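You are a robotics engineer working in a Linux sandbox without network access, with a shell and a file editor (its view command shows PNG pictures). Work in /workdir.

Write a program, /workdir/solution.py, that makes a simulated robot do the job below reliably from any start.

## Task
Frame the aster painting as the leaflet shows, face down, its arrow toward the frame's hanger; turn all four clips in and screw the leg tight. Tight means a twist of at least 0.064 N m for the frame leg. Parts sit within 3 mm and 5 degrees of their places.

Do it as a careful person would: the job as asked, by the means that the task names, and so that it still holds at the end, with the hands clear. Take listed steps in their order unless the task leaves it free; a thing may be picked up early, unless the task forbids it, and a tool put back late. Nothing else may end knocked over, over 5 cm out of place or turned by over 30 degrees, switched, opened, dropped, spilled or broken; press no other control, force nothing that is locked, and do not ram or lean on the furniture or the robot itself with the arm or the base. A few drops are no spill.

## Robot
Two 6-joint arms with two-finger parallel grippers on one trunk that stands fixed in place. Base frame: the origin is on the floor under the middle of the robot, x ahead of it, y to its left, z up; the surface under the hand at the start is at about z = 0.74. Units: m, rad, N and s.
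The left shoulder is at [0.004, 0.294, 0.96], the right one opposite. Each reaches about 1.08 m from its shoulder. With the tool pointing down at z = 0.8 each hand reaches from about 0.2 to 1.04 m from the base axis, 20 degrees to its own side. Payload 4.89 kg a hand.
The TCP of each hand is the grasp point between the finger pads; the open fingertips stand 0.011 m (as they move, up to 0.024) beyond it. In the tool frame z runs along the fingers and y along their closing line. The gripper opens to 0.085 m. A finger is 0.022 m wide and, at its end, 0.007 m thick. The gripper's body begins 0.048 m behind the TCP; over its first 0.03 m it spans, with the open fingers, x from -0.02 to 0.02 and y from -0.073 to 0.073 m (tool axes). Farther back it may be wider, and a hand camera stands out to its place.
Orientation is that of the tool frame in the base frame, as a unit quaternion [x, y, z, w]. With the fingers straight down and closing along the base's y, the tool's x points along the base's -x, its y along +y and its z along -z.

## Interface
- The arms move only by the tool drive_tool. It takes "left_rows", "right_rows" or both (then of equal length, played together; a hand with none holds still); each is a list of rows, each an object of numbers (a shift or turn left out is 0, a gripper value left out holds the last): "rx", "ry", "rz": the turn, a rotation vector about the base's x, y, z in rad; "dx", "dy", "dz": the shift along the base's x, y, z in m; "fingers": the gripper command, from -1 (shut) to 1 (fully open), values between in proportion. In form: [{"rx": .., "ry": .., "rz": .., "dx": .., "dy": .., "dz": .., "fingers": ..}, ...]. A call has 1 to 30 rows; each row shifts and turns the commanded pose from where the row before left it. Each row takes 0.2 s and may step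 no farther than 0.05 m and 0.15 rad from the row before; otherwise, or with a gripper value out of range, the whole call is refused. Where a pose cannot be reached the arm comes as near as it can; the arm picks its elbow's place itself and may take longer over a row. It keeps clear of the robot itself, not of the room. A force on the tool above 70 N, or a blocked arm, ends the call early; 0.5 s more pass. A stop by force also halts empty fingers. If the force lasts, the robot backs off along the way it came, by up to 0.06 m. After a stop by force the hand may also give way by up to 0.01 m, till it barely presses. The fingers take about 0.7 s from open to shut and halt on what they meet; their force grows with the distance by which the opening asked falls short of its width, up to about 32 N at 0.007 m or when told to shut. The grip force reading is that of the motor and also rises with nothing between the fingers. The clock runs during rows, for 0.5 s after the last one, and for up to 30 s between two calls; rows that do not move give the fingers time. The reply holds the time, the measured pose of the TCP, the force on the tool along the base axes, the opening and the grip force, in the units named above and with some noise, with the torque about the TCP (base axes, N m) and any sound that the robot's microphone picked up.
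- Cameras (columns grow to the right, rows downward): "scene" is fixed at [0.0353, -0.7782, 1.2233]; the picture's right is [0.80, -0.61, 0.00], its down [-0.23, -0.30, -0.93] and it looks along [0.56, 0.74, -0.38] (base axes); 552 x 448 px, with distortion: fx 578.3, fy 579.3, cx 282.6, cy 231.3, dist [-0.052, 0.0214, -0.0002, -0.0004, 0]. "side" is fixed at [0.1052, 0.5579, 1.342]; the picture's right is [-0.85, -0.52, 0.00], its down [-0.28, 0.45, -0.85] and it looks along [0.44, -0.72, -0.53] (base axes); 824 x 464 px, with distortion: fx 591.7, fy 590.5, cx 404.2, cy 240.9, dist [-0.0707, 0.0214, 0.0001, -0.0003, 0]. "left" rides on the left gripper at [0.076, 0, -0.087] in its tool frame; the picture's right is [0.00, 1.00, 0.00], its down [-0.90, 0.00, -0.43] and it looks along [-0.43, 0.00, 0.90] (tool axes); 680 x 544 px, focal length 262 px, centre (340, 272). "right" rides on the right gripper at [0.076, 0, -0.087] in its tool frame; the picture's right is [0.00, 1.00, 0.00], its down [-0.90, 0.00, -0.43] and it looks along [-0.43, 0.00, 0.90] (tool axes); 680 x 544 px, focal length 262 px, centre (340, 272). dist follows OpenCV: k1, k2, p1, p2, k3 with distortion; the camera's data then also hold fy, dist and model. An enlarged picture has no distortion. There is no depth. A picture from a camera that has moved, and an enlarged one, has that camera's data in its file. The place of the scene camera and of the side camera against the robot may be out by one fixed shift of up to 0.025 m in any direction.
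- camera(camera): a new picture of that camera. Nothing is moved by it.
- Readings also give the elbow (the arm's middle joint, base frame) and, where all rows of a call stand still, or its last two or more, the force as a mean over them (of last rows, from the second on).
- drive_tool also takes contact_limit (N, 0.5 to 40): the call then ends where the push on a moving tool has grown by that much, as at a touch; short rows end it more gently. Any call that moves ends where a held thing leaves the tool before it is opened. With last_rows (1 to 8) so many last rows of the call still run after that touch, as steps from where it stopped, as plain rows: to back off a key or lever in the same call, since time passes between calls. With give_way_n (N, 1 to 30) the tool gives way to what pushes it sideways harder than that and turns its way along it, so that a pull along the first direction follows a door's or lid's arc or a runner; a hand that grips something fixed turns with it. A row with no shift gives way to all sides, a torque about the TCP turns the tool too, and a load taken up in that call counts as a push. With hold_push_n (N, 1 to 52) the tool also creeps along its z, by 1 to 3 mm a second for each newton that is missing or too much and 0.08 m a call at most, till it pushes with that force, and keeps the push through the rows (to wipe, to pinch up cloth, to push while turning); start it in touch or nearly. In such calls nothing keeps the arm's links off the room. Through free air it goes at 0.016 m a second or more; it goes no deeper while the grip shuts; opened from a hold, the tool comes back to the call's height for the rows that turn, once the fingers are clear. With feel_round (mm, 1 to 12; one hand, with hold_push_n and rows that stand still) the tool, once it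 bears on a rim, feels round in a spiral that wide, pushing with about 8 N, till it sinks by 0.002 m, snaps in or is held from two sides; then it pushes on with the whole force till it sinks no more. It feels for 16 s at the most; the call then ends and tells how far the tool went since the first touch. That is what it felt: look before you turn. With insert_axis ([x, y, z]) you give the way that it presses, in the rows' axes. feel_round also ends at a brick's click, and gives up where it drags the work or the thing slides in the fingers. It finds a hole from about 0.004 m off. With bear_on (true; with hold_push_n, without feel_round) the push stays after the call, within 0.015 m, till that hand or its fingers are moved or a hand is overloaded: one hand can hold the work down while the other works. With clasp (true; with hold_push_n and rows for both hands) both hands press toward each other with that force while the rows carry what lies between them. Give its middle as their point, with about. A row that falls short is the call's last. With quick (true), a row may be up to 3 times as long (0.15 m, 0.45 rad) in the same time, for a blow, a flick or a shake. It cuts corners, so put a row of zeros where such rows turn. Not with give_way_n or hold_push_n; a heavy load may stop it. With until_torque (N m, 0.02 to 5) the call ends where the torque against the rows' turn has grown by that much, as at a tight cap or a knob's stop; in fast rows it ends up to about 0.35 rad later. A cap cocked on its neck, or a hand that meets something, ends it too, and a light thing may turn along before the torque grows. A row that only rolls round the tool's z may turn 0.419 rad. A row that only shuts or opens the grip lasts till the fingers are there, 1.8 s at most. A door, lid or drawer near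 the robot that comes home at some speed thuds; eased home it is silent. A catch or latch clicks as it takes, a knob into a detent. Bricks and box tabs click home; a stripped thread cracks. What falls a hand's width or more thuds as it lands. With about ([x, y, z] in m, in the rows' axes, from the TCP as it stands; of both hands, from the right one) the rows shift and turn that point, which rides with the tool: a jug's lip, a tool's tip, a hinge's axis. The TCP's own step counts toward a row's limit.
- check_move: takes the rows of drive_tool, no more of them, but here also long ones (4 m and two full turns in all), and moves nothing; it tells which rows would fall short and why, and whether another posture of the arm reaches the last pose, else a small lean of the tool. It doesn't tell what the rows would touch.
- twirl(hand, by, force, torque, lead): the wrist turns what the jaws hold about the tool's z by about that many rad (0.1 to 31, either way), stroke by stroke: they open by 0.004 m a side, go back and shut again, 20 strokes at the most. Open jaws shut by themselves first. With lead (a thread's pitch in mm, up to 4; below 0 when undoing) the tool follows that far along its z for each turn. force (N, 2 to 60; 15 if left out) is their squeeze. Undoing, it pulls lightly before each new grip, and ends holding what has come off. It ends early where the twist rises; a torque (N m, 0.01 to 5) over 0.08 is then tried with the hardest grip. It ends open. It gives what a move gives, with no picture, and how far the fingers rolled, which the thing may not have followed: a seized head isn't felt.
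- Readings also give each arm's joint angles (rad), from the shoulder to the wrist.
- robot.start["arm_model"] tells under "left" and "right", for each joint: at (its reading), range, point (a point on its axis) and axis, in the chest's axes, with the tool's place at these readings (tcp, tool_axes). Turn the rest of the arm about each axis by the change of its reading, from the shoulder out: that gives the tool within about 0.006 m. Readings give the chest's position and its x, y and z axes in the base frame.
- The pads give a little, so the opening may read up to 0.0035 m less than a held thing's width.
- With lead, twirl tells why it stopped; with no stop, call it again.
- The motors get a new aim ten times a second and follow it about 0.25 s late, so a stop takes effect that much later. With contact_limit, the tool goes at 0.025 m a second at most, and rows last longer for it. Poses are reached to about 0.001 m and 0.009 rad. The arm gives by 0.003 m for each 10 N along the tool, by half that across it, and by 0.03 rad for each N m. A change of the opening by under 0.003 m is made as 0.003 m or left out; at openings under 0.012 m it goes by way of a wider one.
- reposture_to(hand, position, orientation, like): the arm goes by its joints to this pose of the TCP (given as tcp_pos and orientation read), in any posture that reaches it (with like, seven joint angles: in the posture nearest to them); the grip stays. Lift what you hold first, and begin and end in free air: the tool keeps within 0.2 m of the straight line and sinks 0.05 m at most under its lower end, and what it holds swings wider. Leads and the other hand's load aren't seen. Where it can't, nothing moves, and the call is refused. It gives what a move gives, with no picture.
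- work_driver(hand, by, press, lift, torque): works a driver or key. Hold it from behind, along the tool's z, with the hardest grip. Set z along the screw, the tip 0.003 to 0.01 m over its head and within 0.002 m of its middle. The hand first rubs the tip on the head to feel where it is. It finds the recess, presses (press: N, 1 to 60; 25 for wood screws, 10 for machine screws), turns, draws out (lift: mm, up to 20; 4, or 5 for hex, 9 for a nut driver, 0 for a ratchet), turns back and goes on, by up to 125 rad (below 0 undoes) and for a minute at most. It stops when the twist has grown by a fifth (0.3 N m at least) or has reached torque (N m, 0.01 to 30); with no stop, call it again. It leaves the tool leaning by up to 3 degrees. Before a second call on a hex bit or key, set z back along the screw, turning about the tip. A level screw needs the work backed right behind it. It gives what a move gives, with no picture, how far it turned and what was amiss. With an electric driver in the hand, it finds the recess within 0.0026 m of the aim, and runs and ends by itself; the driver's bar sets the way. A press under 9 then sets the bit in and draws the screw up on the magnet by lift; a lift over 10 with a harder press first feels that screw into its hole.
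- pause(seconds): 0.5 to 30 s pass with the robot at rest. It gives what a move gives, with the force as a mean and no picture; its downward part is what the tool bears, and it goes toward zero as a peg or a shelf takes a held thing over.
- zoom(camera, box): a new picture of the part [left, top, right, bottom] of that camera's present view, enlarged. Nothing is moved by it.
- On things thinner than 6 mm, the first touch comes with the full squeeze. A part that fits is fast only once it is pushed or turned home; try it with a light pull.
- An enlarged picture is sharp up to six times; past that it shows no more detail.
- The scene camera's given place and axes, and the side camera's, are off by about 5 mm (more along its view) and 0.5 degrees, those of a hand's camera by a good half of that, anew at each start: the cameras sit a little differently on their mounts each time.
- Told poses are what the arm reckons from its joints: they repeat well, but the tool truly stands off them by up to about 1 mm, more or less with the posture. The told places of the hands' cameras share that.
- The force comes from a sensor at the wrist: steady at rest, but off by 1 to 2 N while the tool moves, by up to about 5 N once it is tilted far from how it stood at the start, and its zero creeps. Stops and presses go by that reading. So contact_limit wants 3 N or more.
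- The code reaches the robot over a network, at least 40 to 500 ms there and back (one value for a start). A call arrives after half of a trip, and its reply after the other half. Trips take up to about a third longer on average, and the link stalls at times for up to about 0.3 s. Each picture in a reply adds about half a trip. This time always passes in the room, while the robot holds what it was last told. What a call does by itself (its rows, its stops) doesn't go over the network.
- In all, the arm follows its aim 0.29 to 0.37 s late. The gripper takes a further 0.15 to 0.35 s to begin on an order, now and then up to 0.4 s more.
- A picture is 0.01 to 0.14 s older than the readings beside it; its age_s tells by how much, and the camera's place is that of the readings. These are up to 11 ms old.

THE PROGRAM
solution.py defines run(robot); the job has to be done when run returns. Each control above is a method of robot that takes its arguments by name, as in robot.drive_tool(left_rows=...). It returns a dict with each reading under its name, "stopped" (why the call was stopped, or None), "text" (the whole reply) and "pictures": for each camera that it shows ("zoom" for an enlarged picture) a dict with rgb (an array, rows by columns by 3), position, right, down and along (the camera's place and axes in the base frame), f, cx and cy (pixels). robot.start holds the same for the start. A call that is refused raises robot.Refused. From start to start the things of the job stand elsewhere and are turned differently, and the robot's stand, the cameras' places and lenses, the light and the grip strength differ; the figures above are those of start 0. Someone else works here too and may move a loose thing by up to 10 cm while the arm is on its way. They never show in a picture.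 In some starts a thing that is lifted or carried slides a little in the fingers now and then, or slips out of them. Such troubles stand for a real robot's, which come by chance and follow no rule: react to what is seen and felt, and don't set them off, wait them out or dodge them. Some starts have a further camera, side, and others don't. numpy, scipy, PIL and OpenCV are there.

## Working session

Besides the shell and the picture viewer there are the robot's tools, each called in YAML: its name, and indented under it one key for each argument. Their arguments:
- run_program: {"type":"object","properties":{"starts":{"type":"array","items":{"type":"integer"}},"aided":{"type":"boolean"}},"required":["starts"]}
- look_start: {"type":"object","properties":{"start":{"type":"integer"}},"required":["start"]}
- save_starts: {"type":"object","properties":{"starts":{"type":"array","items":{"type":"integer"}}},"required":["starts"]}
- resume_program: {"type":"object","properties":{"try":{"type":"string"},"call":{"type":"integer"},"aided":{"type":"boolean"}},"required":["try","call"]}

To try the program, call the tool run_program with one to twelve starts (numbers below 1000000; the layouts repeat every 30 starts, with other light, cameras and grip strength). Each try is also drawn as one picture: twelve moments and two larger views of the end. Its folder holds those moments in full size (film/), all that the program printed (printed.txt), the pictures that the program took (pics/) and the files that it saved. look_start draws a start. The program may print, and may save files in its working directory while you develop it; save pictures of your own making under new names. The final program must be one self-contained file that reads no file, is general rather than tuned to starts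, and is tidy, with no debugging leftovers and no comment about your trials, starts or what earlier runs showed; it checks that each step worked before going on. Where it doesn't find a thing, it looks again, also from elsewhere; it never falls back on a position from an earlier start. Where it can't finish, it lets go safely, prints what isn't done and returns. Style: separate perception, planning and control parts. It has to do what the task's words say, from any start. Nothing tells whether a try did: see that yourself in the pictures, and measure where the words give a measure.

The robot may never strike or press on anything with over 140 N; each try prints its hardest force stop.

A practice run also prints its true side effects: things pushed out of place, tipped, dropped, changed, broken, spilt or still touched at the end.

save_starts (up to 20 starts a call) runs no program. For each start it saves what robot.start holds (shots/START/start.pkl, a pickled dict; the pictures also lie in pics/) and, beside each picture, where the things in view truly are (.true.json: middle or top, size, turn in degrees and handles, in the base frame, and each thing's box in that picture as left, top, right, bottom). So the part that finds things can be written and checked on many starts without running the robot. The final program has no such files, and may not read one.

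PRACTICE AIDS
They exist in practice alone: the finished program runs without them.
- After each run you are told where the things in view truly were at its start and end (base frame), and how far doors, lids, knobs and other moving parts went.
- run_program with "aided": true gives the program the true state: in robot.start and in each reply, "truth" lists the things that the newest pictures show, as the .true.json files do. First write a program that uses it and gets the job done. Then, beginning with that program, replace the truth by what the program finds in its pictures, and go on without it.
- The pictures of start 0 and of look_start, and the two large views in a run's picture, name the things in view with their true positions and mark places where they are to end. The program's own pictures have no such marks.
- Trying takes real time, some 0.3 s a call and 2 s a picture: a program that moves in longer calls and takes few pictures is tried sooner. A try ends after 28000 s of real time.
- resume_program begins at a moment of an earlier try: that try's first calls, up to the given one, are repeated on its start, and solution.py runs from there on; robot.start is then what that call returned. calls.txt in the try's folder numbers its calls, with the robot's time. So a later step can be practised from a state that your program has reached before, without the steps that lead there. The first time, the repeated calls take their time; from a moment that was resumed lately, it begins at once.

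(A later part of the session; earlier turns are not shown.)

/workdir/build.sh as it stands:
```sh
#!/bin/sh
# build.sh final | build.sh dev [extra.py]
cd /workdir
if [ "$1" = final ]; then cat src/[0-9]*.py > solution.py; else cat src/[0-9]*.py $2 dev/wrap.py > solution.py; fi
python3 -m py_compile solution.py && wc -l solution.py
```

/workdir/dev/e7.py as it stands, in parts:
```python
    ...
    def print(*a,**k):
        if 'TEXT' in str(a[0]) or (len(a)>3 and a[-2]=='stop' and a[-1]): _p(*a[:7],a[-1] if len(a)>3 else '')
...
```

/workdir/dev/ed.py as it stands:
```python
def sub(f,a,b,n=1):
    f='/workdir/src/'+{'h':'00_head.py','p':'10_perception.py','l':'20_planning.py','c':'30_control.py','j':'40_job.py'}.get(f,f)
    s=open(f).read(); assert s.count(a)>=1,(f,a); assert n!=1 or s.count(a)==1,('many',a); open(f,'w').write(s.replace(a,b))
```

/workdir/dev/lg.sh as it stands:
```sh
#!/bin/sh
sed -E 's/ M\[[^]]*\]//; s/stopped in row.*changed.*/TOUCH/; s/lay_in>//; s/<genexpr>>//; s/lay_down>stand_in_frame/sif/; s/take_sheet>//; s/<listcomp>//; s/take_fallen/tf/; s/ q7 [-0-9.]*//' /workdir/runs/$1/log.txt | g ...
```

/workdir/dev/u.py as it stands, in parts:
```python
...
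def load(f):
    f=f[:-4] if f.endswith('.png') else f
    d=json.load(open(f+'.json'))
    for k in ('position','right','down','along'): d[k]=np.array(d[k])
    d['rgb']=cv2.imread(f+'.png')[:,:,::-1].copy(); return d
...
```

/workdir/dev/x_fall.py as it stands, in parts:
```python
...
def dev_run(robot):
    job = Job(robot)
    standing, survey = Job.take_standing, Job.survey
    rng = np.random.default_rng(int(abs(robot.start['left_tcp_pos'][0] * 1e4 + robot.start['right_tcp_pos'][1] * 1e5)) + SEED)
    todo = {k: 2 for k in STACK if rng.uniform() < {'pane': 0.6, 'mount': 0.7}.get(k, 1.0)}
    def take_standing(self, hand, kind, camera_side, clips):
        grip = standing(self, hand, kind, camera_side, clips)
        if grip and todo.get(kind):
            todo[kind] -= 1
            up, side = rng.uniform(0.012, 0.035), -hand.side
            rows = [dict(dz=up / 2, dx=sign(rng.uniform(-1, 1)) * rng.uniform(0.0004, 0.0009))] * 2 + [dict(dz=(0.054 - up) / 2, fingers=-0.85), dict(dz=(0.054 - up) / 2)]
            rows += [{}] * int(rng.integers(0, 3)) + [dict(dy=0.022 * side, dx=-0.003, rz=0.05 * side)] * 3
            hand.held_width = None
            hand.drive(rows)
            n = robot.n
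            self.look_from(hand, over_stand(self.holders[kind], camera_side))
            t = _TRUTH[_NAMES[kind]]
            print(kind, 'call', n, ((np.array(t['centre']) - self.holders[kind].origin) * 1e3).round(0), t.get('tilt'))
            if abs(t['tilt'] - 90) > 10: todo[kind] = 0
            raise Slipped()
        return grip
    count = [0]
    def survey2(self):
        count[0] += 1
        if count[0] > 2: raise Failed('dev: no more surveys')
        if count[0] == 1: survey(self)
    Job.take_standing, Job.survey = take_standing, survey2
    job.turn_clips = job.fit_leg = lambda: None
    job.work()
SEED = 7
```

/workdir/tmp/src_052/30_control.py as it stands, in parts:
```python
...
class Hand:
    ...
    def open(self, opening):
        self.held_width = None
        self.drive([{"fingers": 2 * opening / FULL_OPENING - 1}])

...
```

run_program:
  starts: [3,4,5,6,8,9,12,13]
  aided: true

```text
start 3: the program ran to its end; ended at 321 s after 151 calls; force stops 0; side effects: none; picture: runs/062_start3/film.png
truly, at the start (base frame, m): acrylic pane middle [0.295, -0.225, 0.799], turned -90.0 degrees; window mount middle [0.43, 0.255, 0.799], turned -90.0 degrees; aster painting middle [0.43, -0.225, 0.799], turned -90.0 degrees; frame backboard middle [0.291, 0.255, 0.799], turned -90.0 degrees; frame leg middle [0.26, -0.055, 0.788], turned -90.0 degrees; picture frame leaflet middle [0.657, 0.018, 0.873], turned -87.0 degrees; right turn clip middle [0.398, -0.068, 0.767], turned to 0.0 degrees (shut 0.0, open 90.0); left turn clip middle [0.402, 0.098, 0.767], turned to 0.0 degrees (shut 0.0, open 90.0); far turn clip middle [0.458, 0.047, 0.767], turned to 0.0 degrees (shut 0.0, open 90.0); near turn clip middle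 [0.342, -0.033, 0.767], turned to 0.0 degrees (shut 0.0, open 90.0); picture frame middle [0.4, 0.015, 0.757], turned -90.0 degrees; picture frame drawing board middle [0.37, 0.015, 0.75], turned -90.0 degrees
truly, at the end (base frame, m): acrylic pane middle [0.4, 0.018, 0.755], turned -90.0 degrees; window mount middle [0.456, 0.255, 0.749], turned -90.0 degrees; aster painting middle [0.43, -0.225, 0.799], turned -90.0 degrees; frame backboard middle [0.29, 0.255, 0.799], turned -90.0 degrees; frame leg middle [0.26, -0.055, 0.788], turned -90.0 degrees; left turn clip middle [0.403, 0.1, 0.767], turned to 0.0 degrees (shut 0.0, open 90.0); right turn clip middle [0.398, -0.066, 0.767], turned to 0.0 degrees (shut 0.0, open 90.0); near turn clip middle [0.342, -0.031, 0.767], turned to 0.0 degrees (shut 0.0, open 90.0); far turn clip middle [0.458, 0.049, 0.767], turned to 0.0 degrees (shut 0.0, open 90.0)
truly, parts that move: right turn clip turns from 0 (shut) to 90 (open) degrees: 0 at the start, 0 to 0 on the way, 0 at the end; left turn clip turns from 0 (shut) to 90 (open) degrees: 0 at the start, 0 to 0 on the way, 0 at the end; far turn clip turns from 0 (shut) to 90 (open) degrees: 0 at the start, 0 to 0 on the way, 0 at the end; near turn clip turns from 0 (shut) to 90 (open) degrees: 0 at the start, 0 to 0 on the way, 0 at the end
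mount call 97 [55.  1. -6.] 172
The mount has slipped.
Stopped: dev: no more surveys. Not done: laying in the mount, laying in the painting, laying in the backboard, turning the clips in, screwing the leg on.

start 4: the program ran to its end; ended at 698 s after 315 calls; force stops 0; side effects: none; picture: runs/062_start4/film.png
truly, at the start (base frame, m): acrylic pane middle [0.295, -0.225, 0.799], turned -90.0 degrees; window mount middle [0.43, 0.255, 0.799], turned -90.0 degrees; aster painting middle [0.43, -0.225, 0.799], turned -90.0 degrees; frame backboard middle [0.291, 0.255, 0.799], turned -90.0 degrees; frame leg middle [0.26, -0.055, 0.788], turned -90.0 degrees; picture frame leaflet middle [0.676, -0.047, 0.873], turned -95.0 degrees; right turn clip middle [0.398, -0.068, 0.767], turned to 0.0 degrees (shut 0.0, open 90.0); near turn clip middle [0.342, -0.033, 0.767], turned to 0.0 degrees (shut 0.0, open 90.0); far turn clip middle [0.458, 0.047, 0.767], turned to 0.0 degrees (shut 0.0, open 90.0); picture frame middle [0.4, 0.015, 0.757], turned -90.0 degrees; left turn clip middle [0.402, 0.098, 0.767], turned to 0.0 degrees (shut 0.0, open 90.0); picture frame drawing board middle [0.37, 0.015, 0.75], turned -90.0 degrees
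truly, at the end (base frame, m): acrylic pane middle [0.401, 0.016, 0.755], turned -90.0 degrees; window mount middle [0.401, 0.015, 0.757], turned -90.0 degrees; aster painting middle [0.402, 0.015, 0.759], turned -90.0 degrees; frame backboard middle [0.401, 0.016, 0.764], turned -90.0 degrees; frame leg middle [0.26, -0.055, 0.788], turned -90.0 degrees; left turn clip middle [0.403, 0.099, 0.767], turned to 0.0 degrees (shut 0.0, open 90.0); right turn clip middle [0.398, -0.067, 0.767], turned to 0.0 degrees (shut 0.0, open 90.0); near turn clip middle [0.343, -0.033, 0.767], turned to 0.0 degrees (shut 0.0, open 90.0); far turn clip middle [0.459, 0.047, 0.767], turned to 0.0 degrees (shut 0.0, open 90.0)
truly, parts that move: right turn clip turns from 0 (shut) to 90 (open) degrees: 0 at the start, 0 to 0 on the way, 0 at the end; near turn clip turns from 0 (shut) to 90 (open) degrees: 0 at the start, 0 to 0 on the way, 0 at the end; far turn clip turns from 0 (shut) to 90 (open) degrees: 0 at the start, 0 to 0 on the way, 0 at the end; left turn clip turns from 0 (shut) to 90 (open) degrees: 0 at the start, 0 to 0 on the way, 0 at the end
mount call 98 [60. -1. -6.] 172
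The mount has slipped.
painting call 172 [-56.  -1.  -5.] 7
The painting has slipped.
backboard call 244 [-56.  -3.  -6.] 175
The backboard has slipped.
The painting is framed, the clips are turned in and the leg is tight.

start 5: the program ran to its end; ended at 202 s after 92 calls; force stops 0; side effects: none; picture: runs/062_start5/film.png
truly, at the start (base frame, m): acrylic pane middle [0.295, -0.225, 0.799], turned -90.0 degrees; window mount middle [0.43, 0.255, 0.799], turned -90.0 degrees; aster painting middle [0.43, -0.225, 0.799], turned -90.0 degrees; frame backboard middle [0.291, 0.255, 0.799], turned -90.0 degrees; frame leg middle [0.26, -0.055, 0.788], turned -90.0 degrees; picture frame leaflet middle [0.642, 0.012, 0.873], turned -90.0 degrees; right turn clip middle [0.398, -0.068, 0.767], turned to 0.0 degrees (shut 0.0, open 90.0); far turn clip middle [0.458, 0.047, 0.767], turned to 0.0 degrees (shut 0.0, open 90.0); near turn clip middle [0.342, -0.033, 0.767], turned to 0.0 degrees (shut 0.0, open 90.0); picture frame middle [0.4, 0.015, 0.757], turned -90.0 degrees; picture frame drawing board middle [0.37, 0.015, 0.75], turned -90.0 degrees; left turn clip middle [0.402, 0.098, 0.767], turned to 0.0 degrees (shut 0.0, open 90.0)
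truly, at the end (base frame, m): acrylic pane middle [0.355, -0.226, 0.749], turned -90.0 degrees; window mount middle [0.43, 0.255, 0.799], turned -90.0 degrees; aster painting middle [0.43, -0.225, 0.799], turned -90.0 degrees; frame backboard middle [0.29, 0.255, 0.799], turned -90.0 degrees; frame leg middle [0.26, -0.055, 0.788], turned -90.0 degrees; right turn clip middle [0.398, -0.068, 0.767], turned to 0.0 degrees (shut 0.0, open 90.0); left turn clip middle [0.403, 0.098, 0.767], turned to 0.0 degrees (shut 0.0, open 90.0); near turn clip middle [0.342, -0.033, 0.767], turned to 0.0 degrees (shut 0.0, open 90.0); far turn clip middle [0.458, 0.047, 0.767], turned to 0.0 degrees (shut 0.0, open 90.0)
truly, parts that move: right turn clip turns from 0 (shut) to 90 (open) degrees: 0 at the start, 0 to 0 on the way, 0 at the end; far turn clip turns from 0 (shut) to 90 (open) degrees: 0 at the start, 0 to 0 on the way, 0 at the end; near turn clip turns from 0 (shut) to 90 (open) degrees: 0 at the start, 0 to 0 on the way, 0 at the end; left turn clip turns from 0 (shut) to 90 (open) degrees: 0 at the start, 0 to 0 on the way, 0 at the end
pane call 64 [ 59.  -0. -11.] 180
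The pane has slipped.
Stopped: dev: no more surveys. Not done: laying in the pane, laying in the mount, laying in the painting, laying in the backboard, turning the clips in, screwing the leg on.

start 6: the program ran to its end; ended at 382 s after 157 calls; force stops 0; side effects: none; picture: runs/062_start6/film.png
truly, at the start (base frame, m): acrylic pane middle [0.295, -0.225, 0.799], turned -90.0 degrees; window mount middle [0.43, 0.255, 0.799], turned -90.0 degrees; aster painting middle [0.43, -0.225, 0.799], turned -90.0 degrees; frame backboard middle [0.291, 0.255, 0.799], turned -90.0 degrees; frame leg middle [0.26, -0.055, 0.788], turned -90.0 degrees; picture frame leaflet middle [0.669, 0.026, 0.873], turned -84.0 degrees; far turn clip middle [0.458, 0.047, 0.767], turned to 0.0 degrees (shut 0.0, open 90.0); left turn clip middle [0.402, 0.098, 0.767], turned to 0.0 degrees (shut 0.0, open 90.0); right turn clip middle [0.398, -0.068, 0.767], turned to 0.0 degrees (shut 0.0, open 90.0); near turn clip middle [0.342, -0.033, 0.767], turned to 0.0 degrees (shut 0.0, open 90.0); picture frame middle [0.4, 0.015, 0.757], turned -90.0 degrees; light switch rocker middle [0.986, 0.35, 1.143], turned to 7.0 degrees (shut -7.0, open 7.0); picture frame drawing board middle [0.37, 0.015, 0.75], turned -90.0 degrees
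truly, at the end (base frame, m): acrylic pane middle [0.401, 0.018, 0.755], turned -90.0 degrees; window mount middle [0.401, 0.018, 0.757], turned -90.0 degrees; aster painting middle [0.49, -0.225, 0.749], turned -90.0 degrees; frame backboard middle [0.29, 0.255, 0.799], turned -90.0 degrees; frame leg middle [0.26, -0.055, 0.788], turned -90.0 degrees; right turn clip middle [0.398, -0.065, 0.767], turned to 0.0 degrees (shut 0.0, open 90.0); left turn clip middle [0.403, 0.101, 0.767], turned to 0.0 degrees (shut 0.0, open 90.0); near turn clip middle [0.343, -0.03, 0.767], turned to 0.0 degrees (shut 0.0, open 90.0); far turn clip middle [0.459, 0.049, 0.767], turned to 0.0 degrees (shut 0.0, open 90.0)
truly, parts that move: far turn clip turns from 0 (shut) to 90 (open) degrees: 0 at the start, 0 to 0 on the way, 0 at the end; left turn clip turns from 0 (shut) to 90 (open) degrees: 0 at the start, 0 to 0 on the way, 0 at the end; right turn clip turns from 0 (shut) to 90 (open) degrees: 0 at the start, 0 to 0 on the way, 0 at the end; near turn clip turns from 0 (shut) to 90 (open) degrees: 0 at the start, 0 to 0 on the way, 0 at the end; light switch rocker turns from -7 (shut) to 7 (open) degrees: 7 at the start, 7 to 7 on the way, 7 at the end
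painting call 129 [ 60.  -1. -11.] 180
The painting has slipped.
Stopped: dev: no more surveys. Not done: laying in the painting, laying in the backboard, turning the clips in, screwing the leg on.

start 8: the program ran to its end; ended at 177 s after 90 calls; force stops 0; side effects: none; picture: runs/062_start8/film.png
truly, at the start (base frame, m): acrylic pane middle [0.395, -0.225, 0.799], turned -90.0 degrees; window mount middle [0.53, 0.255, 0.799], turned -90.0 degrees; aster painting middle [0.53, -0.225, 0.799], turned -90.0 degrees; frame backboard middle [0.391, 0.255, 0.799], turned -90.0 degrees; frame leg middle [0.36, -0.055, 0.788], turned -90.0 degrees; right turn clip middle [0.498, -0.068, 0.767], turned to 0.0 degrees (shut 0.0, open 90.0); picture frame leaflet middle [0.79, 0.076, 0.873], turned -76.0 degrees; near turn clip middle [0.442, -0.033, 0.767], turned to 0.0 degrees (shut 0.0, open 90.0); picture frame middle [0.5, 0.015, 0.757], turned -90.0 degrees; far turn clip middle [0.558, 0.047, 0.767], turned to 0.0 degrees (shut 0.0, open 90.0); picture frame drawing board middle [0.47, 0.015, 0.75], turned -90.0 degrees; left turn clip middle [0.502, 0.098, 0.767], turned to 0.0 degrees (shut 0.0, open 90.0); light switch rocker middle [1.086, 0.35, 1.143], turned to 7.0 degrees (shut -7.0, open 7.0)
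truly, at the end (base frame, m): acrylic pane middle [0.423, -0.225, 0.758], turned -90.0 degrees; window mount middle [0.53, 0.255, 0.799], turned -90.0 degrees; aster painting middle [0.53, -0.225, 0.799], turned -90.0 degrees; frame backboard middle [0.39, 0.255, 0.799], turned -90.0 degrees; frame leg middle [0.36, -0.055, 0.788], turned -90.0 degrees; left turn clip middle [0.502, 0.098, 0.767], turned to 0.0 degrees (shut 0.0, open 90.0); right turn clip middle [0.497, -0.068, 0.767], turned to 0.0 degrees (shut 0.0, open 90.0); near turn clip middle [0.442, -0.033, 0.767], turned to 0.0 degrees (shut 0.0, open 90.0); far turn clip middle [0.558, 0.046, 0.767], turned to 0.0 degrees (shut 0.0, open 90.0)
truly, parts that move: right turn clip turns from 0 (shut) to 90 (open) degrees: 0 at the start, 0 to 0 on the way, 0 at the end; near turn clip turns from 0 (shut) to 90 (open) degrees: 0 at the start, 0 to 0 on the way, 0 at the end; far turn clip turns from 0 (shut) to 90 (open) degrees: 0 at the start, 0 to 0 on the way, 0 at the end; left turn clip turns from 0 (shut) to 90 (open) degrees: 0 at the start, 0 to 0 on the way, 0 at the end; light switch rocker turns from -7 (shut) to 7 (open) degrees: 7 at the start, 7 to 7 on the way, 7 at the end
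pane call 65 [59. -1. -6.] 173
The pane has slipped.
Stopped: the right hand can't reach [ 0.369 -0.225  0.799]. Not done: laying in the pane, laying in the mount, laying in the painting, laying in the backboard, turning the clips in, screwing the leg on.

start 9: the program ran to its end; ended at 384 s after 184 calls; force stops 0; side effects: none; picture: runs/062_start9/film.png
truly, at the start (base frame, m): acrylic pane middle [0.295, -0.225, 0.799], turned -90.0 degrees; window mount middle [0.43, 0.255, 0.799], turned -90.0 degrees; aster painting middle [0.43, -0.225, 0.799], turned -90.0 degrees; frame backboard middle [0.291, 0.255, 0.799], turned -90.0 degrees; frame leg middle [0.26, -0.055, 0.788], turned -90.0 degrees; picture frame leaflet middle [0.681, 0.052, 0.873], turned -85.0 degrees; far turn clip middle [0.458, 0.047, 0.767], turned to 0.0 degrees (shut 0.0, open 90.0); left turn clip middle [0.402, 0.098, 0.767], turned to 0.0 degrees (shut 0.0, open 90.0); picture frame middle [0.4, 0.015, 0.757], turned -90.0 degrees; right turn clip middle [0.398, -0.068, 0.767], turned to 0.0 degrees (shut 0.0, open 90.0); light switch rocker middle [0.986, 0.35, 1.143], turned to 7.0 degrees (shut -7.0, open 7.0); picture frame drawing board middle [0.37, 0.015, 0.75], turned -90.0 degrees
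truly, at the end (base frame, m): acrylic pane middle [0.401, 0.016, 0.755], turned -90.0 degrees; window mount middle [0.405, 0.255, 0.749], turned -90.0 degrees; aster painting middle [0.43, -0.225, 0.799], turned -90.0 degrees; frame backboard middle [0.29, 0.255, 0.799], turned -90.0 degrees; frame leg middle [0.26, -0.055, 0.788], turned -90.0 degrees; left turn clip middle [0.404, 0.1, 0.767], turned to 0.0 degrees (shut 0.0, open 90.0); right turn clip middle [0.399, -0.066, 0.767], turned to 0.0 degrees (shut 0.0, open 90.0); near turn clip middle [0.343, -0.032, 0.767], turned to 0.0 degrees (shut 0.0, open 90.0); far turn clip middle [0.459, 0.048, 0.767], turned to 0.0 degrees (shut 0.0, open 90.0)
truly, parts that move: far turn clip turns from 0 (shut) to 90 (open) degrees: 0 at the start, 0 to 0 on the way, 0 at the end; left turn clip turns from 0 (shut) to 90 (open) degrees: 0 at the start, 0 to 0 on the way, 0 at the end; right turn clip turns from 0 (shut) to 90 (open) degrees: 0 at the start, 0 to 0 on the way, 0 at the end; light switch rocker turns from -7 (shut) to 7 (open) degrees: 7 at the start, 7 to 7 on the way, 7 at the end; near turn clip turns from 0 (shut) to 90 (open) degrees: 0 at the start, 0 to 0 on the way, 0 at the end
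pane call 64 [-58.  -0.  -9.] 10
The pane has slipped.
mount call 131 [-55.  -0.  -6.] 7
The mount has slipped.
Stopped: dev: no more surveys. Not done: laying in the mount, laying in the painting, laying in the backboard, turning the clips in, screwing the leg on.

start 12: the program ran to its end; ended at 473 s after 208 calls; force stops 0; side effects: none; picture: runs/062_start12/film.png
truly, at the start (base frame, m): acrylic pane middle [0.295, -0.175, 0.799], turned -90.0 degrees; window mount middle [0.43, 0.305, 0.799], turned -90.0 degrees; aster painting middle [0.43, -0.175, 0.799], turned -90.0 degrees; frame backboard middle [0.291, 0.305, 0.799], turned -90.0 degrees; frame leg middle [0.26, -0.005, 0.788], turned -90.0 degrees; picture frame leaflet middle [0.68, 0.116, 0.873], turned -101.0 degrees; left turn clip middle [0.402, 0.148, 0.767], turned to 0.0 degrees (shut 0.0, open 90.0); far turn clip middle [0.458, 0.097, 0.767], turned to 0.0 degrees (shut 0.0, open 90.0); right turn clip middle [0.398, -0.018, 0.767], turned to 0.0 degrees (shut 0.0, open 90.0); near turn clip middle [0.342, 0.017, 0.767], turned to 0.0 degrees (shut 0.0, open 90.0); picture frame middle [0.4, 0.065, 0.757], turned -90.0 degrees; picture frame drawing board middle [0.37, 0.065, 0.75], turned -90.0 degrees
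truly, at the end (base frame, m): acrylic pane middle [0.401, 0.068, 0.755], turned -90.0 degrees; window mount middle [0.401, 0.067, 0.757], turned -90.0 degrees; aster painting middle [0.402, 0.067, 0.759], turned -90.0 degrees; frame backboard middle [0.239, 0.295, 0.754], turned -91.0 degrees; frame leg middle [0.26, -0.005, 0.788], turned -90.0 degrees; left turn clip middle [0.404, 0.15, 0.767], turned to 0.0 degrees (shut 0.0, open 90.0); right turn clip middle [0.398, -0.016, 0.767], turned to 0.0 degrees (shut 0.0, open 90.0); near turn clip middle [0.343, 0.019, 0.767], turned to 0.0 degrees (shut 0.0, open 90.0); far turn clip middle [0.459, 0.099, 0.767], turned to 0.0 degrees (shut 0.0, open 90.0)
truly, parts that move: left turn clip turns from 0 (shut) to 90 (open) degrees: 0 at the start, 0 to 0 on the way, 0 at the end; far turn clip turns from 0 (shut) to 90 (open) degrees: 0 at the start, 0 to 0 on the way, 0 at the end; right turn clip turns from 0 (shut) to 90 (open) degrees: 0 at the start, 0 to 0 on the way, 0 at the end; near turn clip turns from 0 (shut) to 90 (open) degrees: 0 at the start, 0 to 0 on the way, 0 at the end
painting call 129 [ 1. -0. 39.] 90
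The painting has slipped.
painting call 141 [ 1. -1. 39.] 90
The painting has slipped.
backboard call 189 [-56. -10.  -6.] 175
The backboard has slipped.
Stopped: the left hand can't reach [0.271 0.294 0.799]. Not done: laying in the backboard, turning the clips in, screwing the leg on.

start 13: the program ran to its end; ended at 449 s after 186 calls; force stops 0; side effects: none; picture: runs/062_start13/film.png
truly, at the start (base frame, m): acrylic pane middle [0.345, -0.225, 0.799], turned -90.0 degrees; window mount middle [0.48, 0.255, 0.799], turned -90.0 degrees; aster painting middle [0.48, -0.225, 0.799], turned -90.0 degrees; frame backboard middle [0.341, 0.255, 0.799], turned -90.0 degrees; frame leg middle [0.31, -0.055, 0.788], turned -90.0 degrees; picture frame leaflet middle [0.699, 0.122, 0.873], turned -91.0 degrees; right turn clip middle [0.448, -0.068, 0.767], turned to 0.0 degrees (shut 0.0, open 90.0); left turn clip middle [0.452, 0.098, 0.767], turned to 0.0 degrees (shut 0.0, open 90.0); far turn clip middle [0.508, 0.047, 0.767], turned to 0.0 degrees (shut 0.0, open 90.0); near turn clip middle [0.392, -0.033, 0.767], turned to 0.0 degrees (shut 0.0, open 90.0); picture frame middle [0.45, 0.015, 0.757], turned -90.0 degrees
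truly, at the end (base frame, m): acrylic pane middle [0.45, 0.013, 0.755], turned -90.0 degrees; window mount middle [0.505, 0.256, 0.749], turned -90.0 degrees; aster painting middle [0.48, -0.225, 0.799], turned -90.0 degrees; frame backboard middle [0.34, 0.255, 0.799], turned -90.0 degrees; frame leg middle [0.31, -0.055, 0.788], turned -90.0 degrees; right turn clip middle [0.448, -0.071, 0.767], turned to 0.0 degrees (shut 0.0, open 90.0); left turn clip middle [0.453, 0.095, 0.767], turned to 0.0 degrees (shut 0.0, open 90.0); near turn clip middle [0.393, -0.037, 0.767], turned to 0.0 degrees (shut 0.0, open 90.0); picture frame leaflet middle [0.699, 0.122, 0.873], turned -91.0 degrees; far turn clip middle [0.508, 0.044, 0.767], turned to 0.0 degrees (shut 0.0, open 90.0)
truly, parts that move: right turn clip turns from 0 (shut) to 90 (open) degrees: 0 at the start, 0 to 0 on the way, 0 at the end; left turn clip turns from 0 (shut) to 90 (open) degrees: 0 at the start, 0 to 0 on the way, 0 at the end; far turn clip turns from 0 (shut) to 90 (open) degrees: 0 at the start, 0 to 0 on the way, 0 at the end; near turn clip turns from 0 (shut) to 90 (open) degrees: 0 at the start, 0 to 0 on the way, 0 at the end
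pane call 65 [-57.  -2.  -8.] 10
The pane has slipped.
mount call 132 [55.  0. -6.] 172
The mount has slipped.
Stopped: dev: no more surveys. Not done: laying in the mount, laying in the painting, laying in the backboard, turning the clips in, screwing the leg on.
```

```bash
cd /workdir; for s in 3 9 13 4; do echo "== $s"; dev/lg.sh 062_start$s | grep -A60 "T window mount \[[^]]*\] [-0-9.]* \(172\|7\)$" | grep "tf\|T window\|fit_fallen\|drawing\|height" | head -32; done
```

```text
== 3
      T window mount [0.485, 0.255, 0.754] -90.0 172
106 tf>free_edge drive l t224 p[509.7 198.  962.9] F[-0.2, 0.6, -0.1] gap 85.1/0
108 tf>free_edge drive l t226 p[430.4 178.6 933.3] F[0.3, 0.5, 0.1] gap 85.1/0
    = fit_fallen P([484.6 254.5 756.1] x[-0.99   0.001  0.144] z[0.144 0.004 0.99 ])
    = drawing_over [[0.4529 0.2545 0.7608], [-0.028 -0.    -0.   ]]
110 tf>free_edge drive l t232 p[452.9 254.3 798.5] F[0.2, 0.2, 0.1] gap 0.0/26
111 tf>free_edge drive l t235 p[453.  254.3 784.1] F[0.5, 0.3, 1.3] gap 0.0/26 || TOUCH
112 tf>free_edge drive l t236 p[453.  254.3 784. ] F[0.4, 0.2, 1.6] gap 0.0/26 || TOUCH
    = height 0.7603
113 tf>free_edge drive l t241 p[424.1 254.7 785.7] F[1.7, -0.3, 3.4] gap 0.0/22
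114 tf>free_edge drive l t244 p[509.8 198.2 961.2] F[-0.3, 0.4, -0.3] gap 84.8/0
      T window mount [0.468, 0.255, 0.756] -90.0 172
116 tf>free_edge drive l t246 p[430.4 178.7 934.1] F[0.2, 0.3, 0.2] gap 84.8/0
    = fit_fallen P([468.  254.5 758.2] x[-0.991  0.003  0.134] z[0.134 0.003 0.991])
    = drawing_over [[0.4363 0.2546 0.7625], [-0.0114 -0.     -0.    ]]
118 tf>free_edge drive l t252 p[436.3 254.7 798.2] F[-0.2, 0.1, 0.7] gap 0.0/23
119 tf>free_edge drive l t255 p[436.1 255.3 784.2] F[0.5, 0.4, -0.1] gap 0.0/24 || TOUCH
120 tf>free_edge drive l t256 p[436.1 255.3 784. ] F[0.3, 0.0, 0.1] gap 0.0/24 || TOUCH
    = height 0.7603
121 tf>free_edge drive l t259 p[425.9 254.7 783.8] F[3.1, 0.5, 4.6] gap 0.0/23
122 tf>free_edge drive l t262 p[508.7 198.8 961.8] F[0.0, 0.6, -0.6] gap 84.8/0
      T window mount [0.455, 0.255, 0.749] -90.0 180
124 tf>free_edge drive l t264 p[429.6 178.5 932.5] F[0.2, 0.3, 0.0] gap 84.8/0
    = fit_fallen P([454.5 254.5 751.1] x[-1.    -0.001  0.013] z[0.013 0.006 1.   ])
    = drawing_over [[0.4225 0.2544 0.7515], [0.0026 0.     0.    ]]
126 tf drive l t270 p[399.2 254.3 799.8] F[-0.6, -0.1, 0.8] gap 23.8/0
127 tf drive l t271 p[397.8 253.9 798.5] F[-0.1, -0.1, 1.0] gap 23.8/0
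128 tf drive l t273 p[398.2 253.4 780. ] F[-0.7, -0.4, 0.8] gap 23.8/0
129 tf drive l t274 p[409.4 253.9 779.6] F[-0.9, 0.3, 0.6] gap 23.8/0
130 tf drive l t276 p[409.9 254.  781. ] F[0.2, 0.1, 4.3] gap 0.0/25
131 tf drive l t281 p[409.4 254.3 882.6] F[0.1, 0.0, 0.2] gap 0.0/26
132 tf drive l t282 p[409.4 254.3 882.5] F[0.2, 0.0, 0.4] gap 0.0/26
== 9
      T window mount [0.375, 0.255, 0.755] -90.0 7
140 tf>free_edge drive l t289 p[510.  199.3 963.5] F[-0.1, -0.1, 0.0] gap 85.2/0
142 tf>free_edge drive l t292 p[430.9 178.9 933.5] F[0.2, -0.8, 0.5] gap 85.2/0
    = fit_fallen P([375.5 255.  757.3] x[0.993 0.008 0.119] z[-0.119  0.003  0.993])
    = drawing_over [[0.4072 0.2552 0.7611], [0.028 0.    0.   ]]
144 tf>free_edge drive l t297 p[407.  255.  799.2] F[0.8, -0.7, 0.6] gap 0.0/33
145 tf>free_edge drive l t300 p[407.2 255.1 785.1] F[0.4, -0.6, 1.3] gap 0.0/33 || TOUCH
146 tf>free_edge drive l t302 p[407.2 255.1 785. ] F[0.3, -0.6, 1.7] gap 0.0/33 || TOUCH
    = height 0.7613
147 tf>free_edge drive l t306 p[434.7 255.2 786. ] F[-0.9, -0.1, 4.2] gap 0.0/31
148 tf>free_edge drive l t309 p[510.7 199.8 962.9] F[0.2, -0.1, 0.0] gap 85.2/0
      T window mount [0.392, 0.255, 0.756] -90.0 8
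150 tf>free_edge drive l t311 p[430.1 178.6 933.1] F[0.5, -0.6, -0.1] gap 85.2/0
    = fit_fallen P([392.1 254.8 758.2] x[0.991 0.006 0.133] z[-0.133  0.002  0.991])
    = drawing_over [[0.4238 0.255  0.7624], [0.0114 0.     0.    ]]
152 tf>free_edge drive l t317 p[423.7 255.  799.9] F[0.4, 0.1, 0.5] gap 0.0/32
153 tf>free_edge drive l t320 p[424.2 255.1 785.6] F[0.5, -0.4, 0.2] gap 0.0/33 || TOUCH
154 tf>free_edge drive l t321 p[424.  254.8 784.1] F[0.5, -0.3, 0.8] gap 0.0/33 || TOUCH
155 tf>free_edge drive l t322 p[424.1 254.8 784.1] F[0.6, 0.0, 0.7] gap 0.0/33 || TOUCH
    = height 0.7604
156 tf>free_edge drive l t325 p[435.1 255.  784.3] F[-2.1, 0.6, 4.6] gap 0.0/31
157 tf>free_edge drive l t328 p[510.6 198.7 962.5] F[-0.2, 0.0, 0.3] gap 84.8/0
      T window mount [0.405, 0.255, 0.749] -90.0 0
159 tf>free_edge drive l t330 p[429.8 179.5 933.5] F[0.9, 0.0, 0.6] gap 84.8/0
    = fit_fallen P([405.9 255.2 751.3] x[ 1.    -0.002 -0.   ] z[0.    0.003 1.   ])
    = drawing_over [[0.4379 0.2551 0.7513], [-0.0028 -0.     -0.    ]]
161 tf drive l t337 p[462.8 255.1 799.9] F[-0.3, -1.2, 1.8] gap 24.0/0
162 tf drive l t339 p[461.6 254.2 780.1] F[-0.3, -1.3, 1.0] gap 24.0/0
163 tf drive l t340 p[451.2 255.1 780.4] F[-0.2, -1.4, 1.3] gap 24.0/0
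164 tf drive l t342 p[451.4 255.1 780.6] F[-0.5, -1.0, 4.0] gap 0.0/33
165 tf drive l t347 p[451.3 255.2 882.6] F[-0.8, -1.1, 1.0] gap 0.0/33
166 tf drive l t348 p[451.3 255.3 882.5] F[-0.6, -1.2, 0.7] gap 0.0/32
== 13
      T window mount [0.535, 0.256, 0.754] -90.0 172
141 tf>free_edge drive l t338 p[559.9 200.5 963. ] F[0.1, -0.2, 0.2] gap 84.8/0
143 tf>free_edge drive l t341 p[480.3 179.6 932.9] F[0.6, 0.1, 0.5] gap 84.8/0
    = fit_fallen P([534.8 256.8 755.7] x[-0.99  -0.004  0.139] z[ 0.139 -0.002  0.99 ])
    = drawing_over [[0.5031 0.2567 0.7602], [-0.0285 -0.0001 -0.    ]]
145 tf>free_edge drive l t347 p[502.6 257.1 799. ] F[0.2, -0.3, 0.4] gap 0.0/13
146 tf>free_edge drive l t351 p[502.9 257.2 784.2] F[0.6, 0.1, 1.8] gap 0.0/13 || TOUCH
147 tf>free_edge drive l t353 p[502.6 256.9 784.3] F[1.2, -0.7, 1.6] gap 0.0/13 || TOUCH
    = height 0.7606
148 tf>free_edge drive l t358 p[474.2 257.  785.7] F[1.6, -0.5, 3.1] gap 0.0/11
149 tf>free_edge drive l t361 p[559.4 199.9 961.1] F[0.1, 0.1, 0.2] gap 85.3/0
      T window mount [0.518, 0.256, 0.756] -90.0 172
151 tf>free_edge drive l t364 p[480.2 180.4 933.6] F[0.3, -0.2, 0.2] gap 85.3/0
    = fit_fallen P([517.8 256.8 757.7] x[-0.991 -0.008  0.137] z[0.137 0.003 0.991])
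    = drawing_over [[0.4861 0.2566 0.7621], [-0.0115 -0.     -0.    ]]
153 tf>free_edge drive l t370 p[486.3 255.9 798.1] F[0.6, -0.4, 0.5] gap 0.0/12
154 tf>free_edge drive l t373 p[485.9 255.7 785.4] F[0.5, -0.2, 0.4] gap 0.0/12 || TOUCH
155 tf>free_edge drive l t375 p[485.8 255.8 783.8] F[0.8, -0.2, 0.5] gap 0.0/12 || TOUCH
156 tf>free_edge drive l t377 p[485.7 255.9 783.8] F[0.5, -0.3, 0.5] gap 0.0/11 || TOUCH
    = height 0.7601
157 tf>free_edge drive l t380 p[475.4 256.6 783.8] F[3.0, -0.4, 4.6] gap 0.0/11
158 tf>free_edge drive l t383 p[559.2 199.4 961.5] F[0.0, -0.1, -0.1] gap 85.3/0
      T window mount [0.505, 0.256, 0.749] -90.0 180
160 tf>free_edge drive l t386 p[479.7 180.  933.1] F[0.4, -0.2, 0.1] gap 85.3/0
    = fit_fallen P([504.3 257.  750.5] x[-1.    -0.006  0.007] z[0.007 0.002 1.   ])
    = drawing_over [[0.4723 0.2568 0.7507], [0.0025 0.     0.    ]]
162 tf drive l t393 p[447.8 256.9 799.2] F[1.2, 0.7, 2.4] gap 23.5/0
163 tf drive l t395 p[448.4 256.3 779.7] F[1.5, 0.5, 2.5] gap 23.5/0
164 tf drive l t397 p[459.4 256.7 779.5] F[1.5, 0.9, 2.3] gap 23.5/0
165 tf drive l t398 p[459.9 257.  781. ] F[2.7, 0.9, 6.2] gap 0.0/17
166 tf drive l t404 p[459.2 256.9 881.8] F[1.6, 0.4, 1.8] gap 0.0/17
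167 tf drive l t405 p[459.2 256.9 881.8] F[1.3, 0.4, 1.9] gap 0.0/17
== 4
      T window mount [0.49, 0.254, 0.754] -90.0 172
107 tf>free_edge drive l t230 p[509.6 199.  963.4] F[-0.1, 0.4, -0.1] gap 85.0/0
109 tf>free_edge drive l t233 p[429.8 178.9 932.6] F[0.4, 0.3, 0.5] gap 85.0/0
    = fit_fallen P([489.3 254.4 755.2] x[-0.989 -0.003  0.145] z[0.145 0.003 0.989])
    = drawing_over [[0.4577 0.2543 0.7598], [-0.0329 -0.     -0.    ]]
111 tf>free_edge drive l t238 p[457.9 254.  799. ] F[0.0, 0.4, 0.9] gap 0.0/23
112 tf>free_edge drive l t242 p[457.7 254.1 783.5] F[0.6, 0.2, 2.3] gap 0.0/24 || TOUCH
113 tf>free_edge drive l t243 p[457.7 254.1 783.5] F[0.9, 0.1, 2.4] gap 0.0/23 || TOUCH
    = height 0.7598
114 tf>free_edge drive l t248 p[425.6 254.4 785.8] F[1.9, 0.3, 3.1] gap 0.0/19
115 tf>free_edge drive l t251 p[509.6 198.4 961.8] F[-0.3, 0.7, 0.0] gap 85.0/0
      T window mount [0.475, 0.255, 0.756] -90.0 172
117 tf>free_edge drive l t254 p[429.5 179.2 933.1] F[0.0, 0.2, 0.1] gap 85.0/0
    = fit_fallen P([474.5 254.5 757.7] x[-0.989  0.001  0.145] z[0.145 0.004 0.989])
    = drawing_over [[0.4428 0.2545 0.7623], [-0.0181 -0.     -0.    ]]
119 tf>free_edge drive l t259 p[442.5 254.4 798.9] F[0.0, 0.4, 0.8] gap 0.0/21
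120 tf>free_edge drive l t262 p[442.8 254.3 785.9] F[1.0, 0.2, 1.8] gap 0.0/21 || TOUCH
121 tf>free_edge drive l t264 p[442.8 254.3 785.9] F[1.0, 0.2, 2.1] gap 0.0/21 || TOUCH
    = height 0.7622
122 tf>free_edge drive l t268 p[425.4 254.4 785.6] F[1.7, 0.4, 3.6] gap 0.0/21
123 tf>free_edge drive l t270 p[509.  198.3 961.5] F[0.2, 0.5, -0.2] gap 85.0/0
      T window mount [0.458, 0.255, 0.756] -89.0 172
125 tf>free_edge drive l t273 p[430.2 179.  932.9] F[0.3, 0.4, 0.2] gap 85.0/0
    = fit_fallen P([458.  254.9 758.2] x[-0.991 -0.01   0.135] z[0.135 0.002 0.991])
    = drawing_over [[0.4263 0.2546 0.7625], [-0.0016 -0.     -0.    ]]
127 tf drive l t278 p[401.7 254.2 800. ] F[1.0, 0.6, 0.7] gap 23.8/0
128 tf drive l t281 p[402.6 254.7 778.1] F[0.9, 0.6, 0.6] gap 23.8/0
129 tf drive l t282 p[413.3 253.8 779.9] F[0.5, 0.8, 0.2] gap 23.8/0
130 tf drive l t284 p[413.  254.  781.9] F[-0.8, 1.1, 4.2] gap 12.5/30
131 tf drive l t289 p[412.9 254.  882.2] F[0.7, 0.7, 0.1] gap 2.0/22
132 tf drive l t290 p[412.8 254.  882.1] F[0.9, 0.7, -0.2] gap 2.0/23
133 tf drive l t292 p[459.6 254.4 879.4] F[-0.1, 0.4, 0.5] gap 2.0/23
```

```bash
cd /workdir; tail -12 runs/062_start12/log.txt | cut -c1-420; tail -7 runs/062_start8/log.txt | cut -c1-420; python3 - <<'E'
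import pickle
s=pickle.load(open('/workdir/shots/0/start.pkl','rb'))
for j in s['arm_model']['left']['joints'] if 'joints' in s['arm_model']['left'] else [s['arm_model']['left']]: print(j)
E
```

```text
    = fit_standing None
200 lay_in>take_sheet>take_fallen>free_edge drive l t456 p[375.1 248.6 963.3] F[0.1, 0.4, 0.3] M[-0.08, 0.04, 0.0] gap 85.1/0 q7 -1.4
201 lay_in>take_sheet>take_fallen>free_edge camer
202 lay_in>take_sheet>take_fallen>free_edge drive l t459 p[296.1 229.8 933.7] F[0.6, -0.1, -0.3] M[0.02, 0.11, 0.01] gap 85.1/0 q7 -1.3
203 lay_in>take_sheet>take_fallen>free_edge camer
    = fit_fallen P([238.9 294.6 759.1] x[ 0.996 -0.008  0.089] z[-0.089  0.001  0.996])
    = drawing_over [[0.2707 0.2943 0.762 ], [0.0294 0.0002 0.    ]]
204 lay_in>take_sheet>take_fallen>free_edge drive l t464 p[272.9 286.8 822.2] F[0.4, -0.8, 0.6] M[0.11, 0.09, 0.02] gap 0.0/16 q7 -1.6 || left hand out of reach, approached as far as the arm can: row 5 (row 5: the arm would meet the robot's body; short by 0.015 m and 0.0 rad)
205 lay_in>take_sheet>take_fallen>free_edge drive l t466 p[272.9 286.8 822.3] F[0.1, -0.2, 0.7] M[0.03, 0.04, 0.02] gap 0.0/16 q7 -1.6 || left hand out of reach, approached as far as the arm can: row 1 (row 1: the arm would meet the robot's body; short by 0.024 m and 0.0 rad)
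206 lay_in>take_sheet>take_fallen>free_edge drive l t467 p[272.9 286.8 822.3] F[0.2, -0.6, 0.8] M[0.07, 0.05, 0.03] gap 0.0/16 q7 -1.6 || left hand out of reach, approached as far as the arm can: row 1 (row 1: the arm would meet the robot's body; short by 0.024 m and 0.0 rad)
207 withdraw>park drive l t471 p[ 372.4  417.1 1049.2] F[0.1, -0.3, 0.1] M[0.04, 0.03, -0.01] gap 0.0/16 q7 -0.4
208 withdraw>park drive r t473 p[ 371.5 -283.4 1048.8] F[-0.3, 0.3, 0.4] M[-0.05, -0.02, 0.0] gap 84.7/0 q7 0.0
    = drawing_over [[ 0.3925 -0.2255  0.7657], [-0.0016 -0.     -0.    ]]
    = read_face [pane, P([ 424.1 -225.2  760.5] x[-0.986 -0.008  0.165] z[ 0.165 -0.005  0.986])]
86 lay_in>take_sheet>take_fallen drive r t170 p[ 368.8 -225.5  841.7] F[1.3, -0.1, -0.9] M[0.01, 0.14, 0.04] gap 23.9/0 q7 -1.3 || right hand out of reach, approached as far as the arm can: row 7 (row 7: the arm would meet the robot's body; short by 0.006 m and 0.0 rad)
87 lay_in>take_sheet>take_fallen drive r t171 p[ 368.5 -225.9  841.3] F[0.9, -0.4, -1.3] M[0.06, 0.09, 0.04] gap 23.9/0 q7 -1.3 || right hand out of reach, approached as far as the arm can: row 1 (row 1: the arm would meet the robot's body; short by 0.021 m and 0.0 rad)
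88 lay_in>take_sheet>take_fallen drive r t172 p[ 368.5 -225.8  841.3] F[0.9, -0.5, -1.1] M[0.07, 0.11, 0.06] gap 23.9/0 q7 -1.3 || right hand out of reach, approached as far as the arm can: row 1 (row 1: the arm would meet the robot's body; short by 0.021 m and 0.0 rad)
89 withdraw>park drive l t174 p[ 471.5  361.6 1048.5] F[-0.1, 0.0, -0.1] M[0.01, 0.01, 0.02] gap 85.1/0 q7 -0.2
90 withdraw>park drive r t177 p[ 471.3 -338.5 1048.7] F[-0.1, 0.2, -1.2] M[-0.04, 0.0, -0.02] gap 23.9/0 q7 -0.1
{'at': [0.41923, 0.27611, 0.0, 1.41372, 1.68965, 1.5708, 0.41923], 'range': [[-2.96706, 2.96706], [-1.65806, 1.95477], [0.0, 0.0], [0.03491, 2.86234], [-1.15192, 4.76475], [-2.96706, 2.96706], [-3.05433, 3.05433]], 'point': [[0.06, 0.42, 0.0], [0.0038, 0.2939, 0.0], [0.0038, 0.2939, 0.0], [0.163, 0.3665, 0.4089], [0.5185, 0.208, 0.3624], [0.4668, 0.092, 0.3624], [0.5581, 0.0513, 0.2624]], 'axis': [[0.0, 0.0, -1.0], [0.407, 0.9134, 0.0], [0.0, 0.0, 0.0], [0.407, 0.9134, 0.0], [-0.407, -0.9134, 0.0], [0.9134, -0.407, -0.0002], [0.0001, -0.0001, 1.0]], 'slides': [False, False, False, False, False, False, False], 'tcp': [0.5581, 0.0514, 0.1203], 'tool_axes': [[-1.0, 0.0, 0.0001], [0.0, 1.0, 0.0001], [-0.0001, 0.0001, -1.0]]}
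```

```bash
cd /workdir/dev; python3 - <<'E'
from ed import sub
sub('l','OVERHANG = 0.014            # of a fallen sheet over its holder: room for a finger under its edge',
 'OVERHANG = 0.0115           # of a fallen sheet over its holder: room for a finger under its edge')
sub('j','            if np.linalg.norm(shift) < 0.004:\n','            if np.linalg.norm(shift) < 0.003:\n')
E
cd ..; sed -i 's/^SEED = 7/SEED = 11/; s/^    todo = .*/    todo = {"mount": 3, "painting": 2}/; s/    job.turn_clips = job.fit_leg = lambda: None/    job.turn_clips = job.fit_leg = lambda: None\n    lay = job.lay_in; job.lay_in = lambda kind: kind != "backboard" and lay(kind)/' dev/x_fall.py; ./build.sh dev dev/x_fall.py
```

```text
1586 solution.py
```

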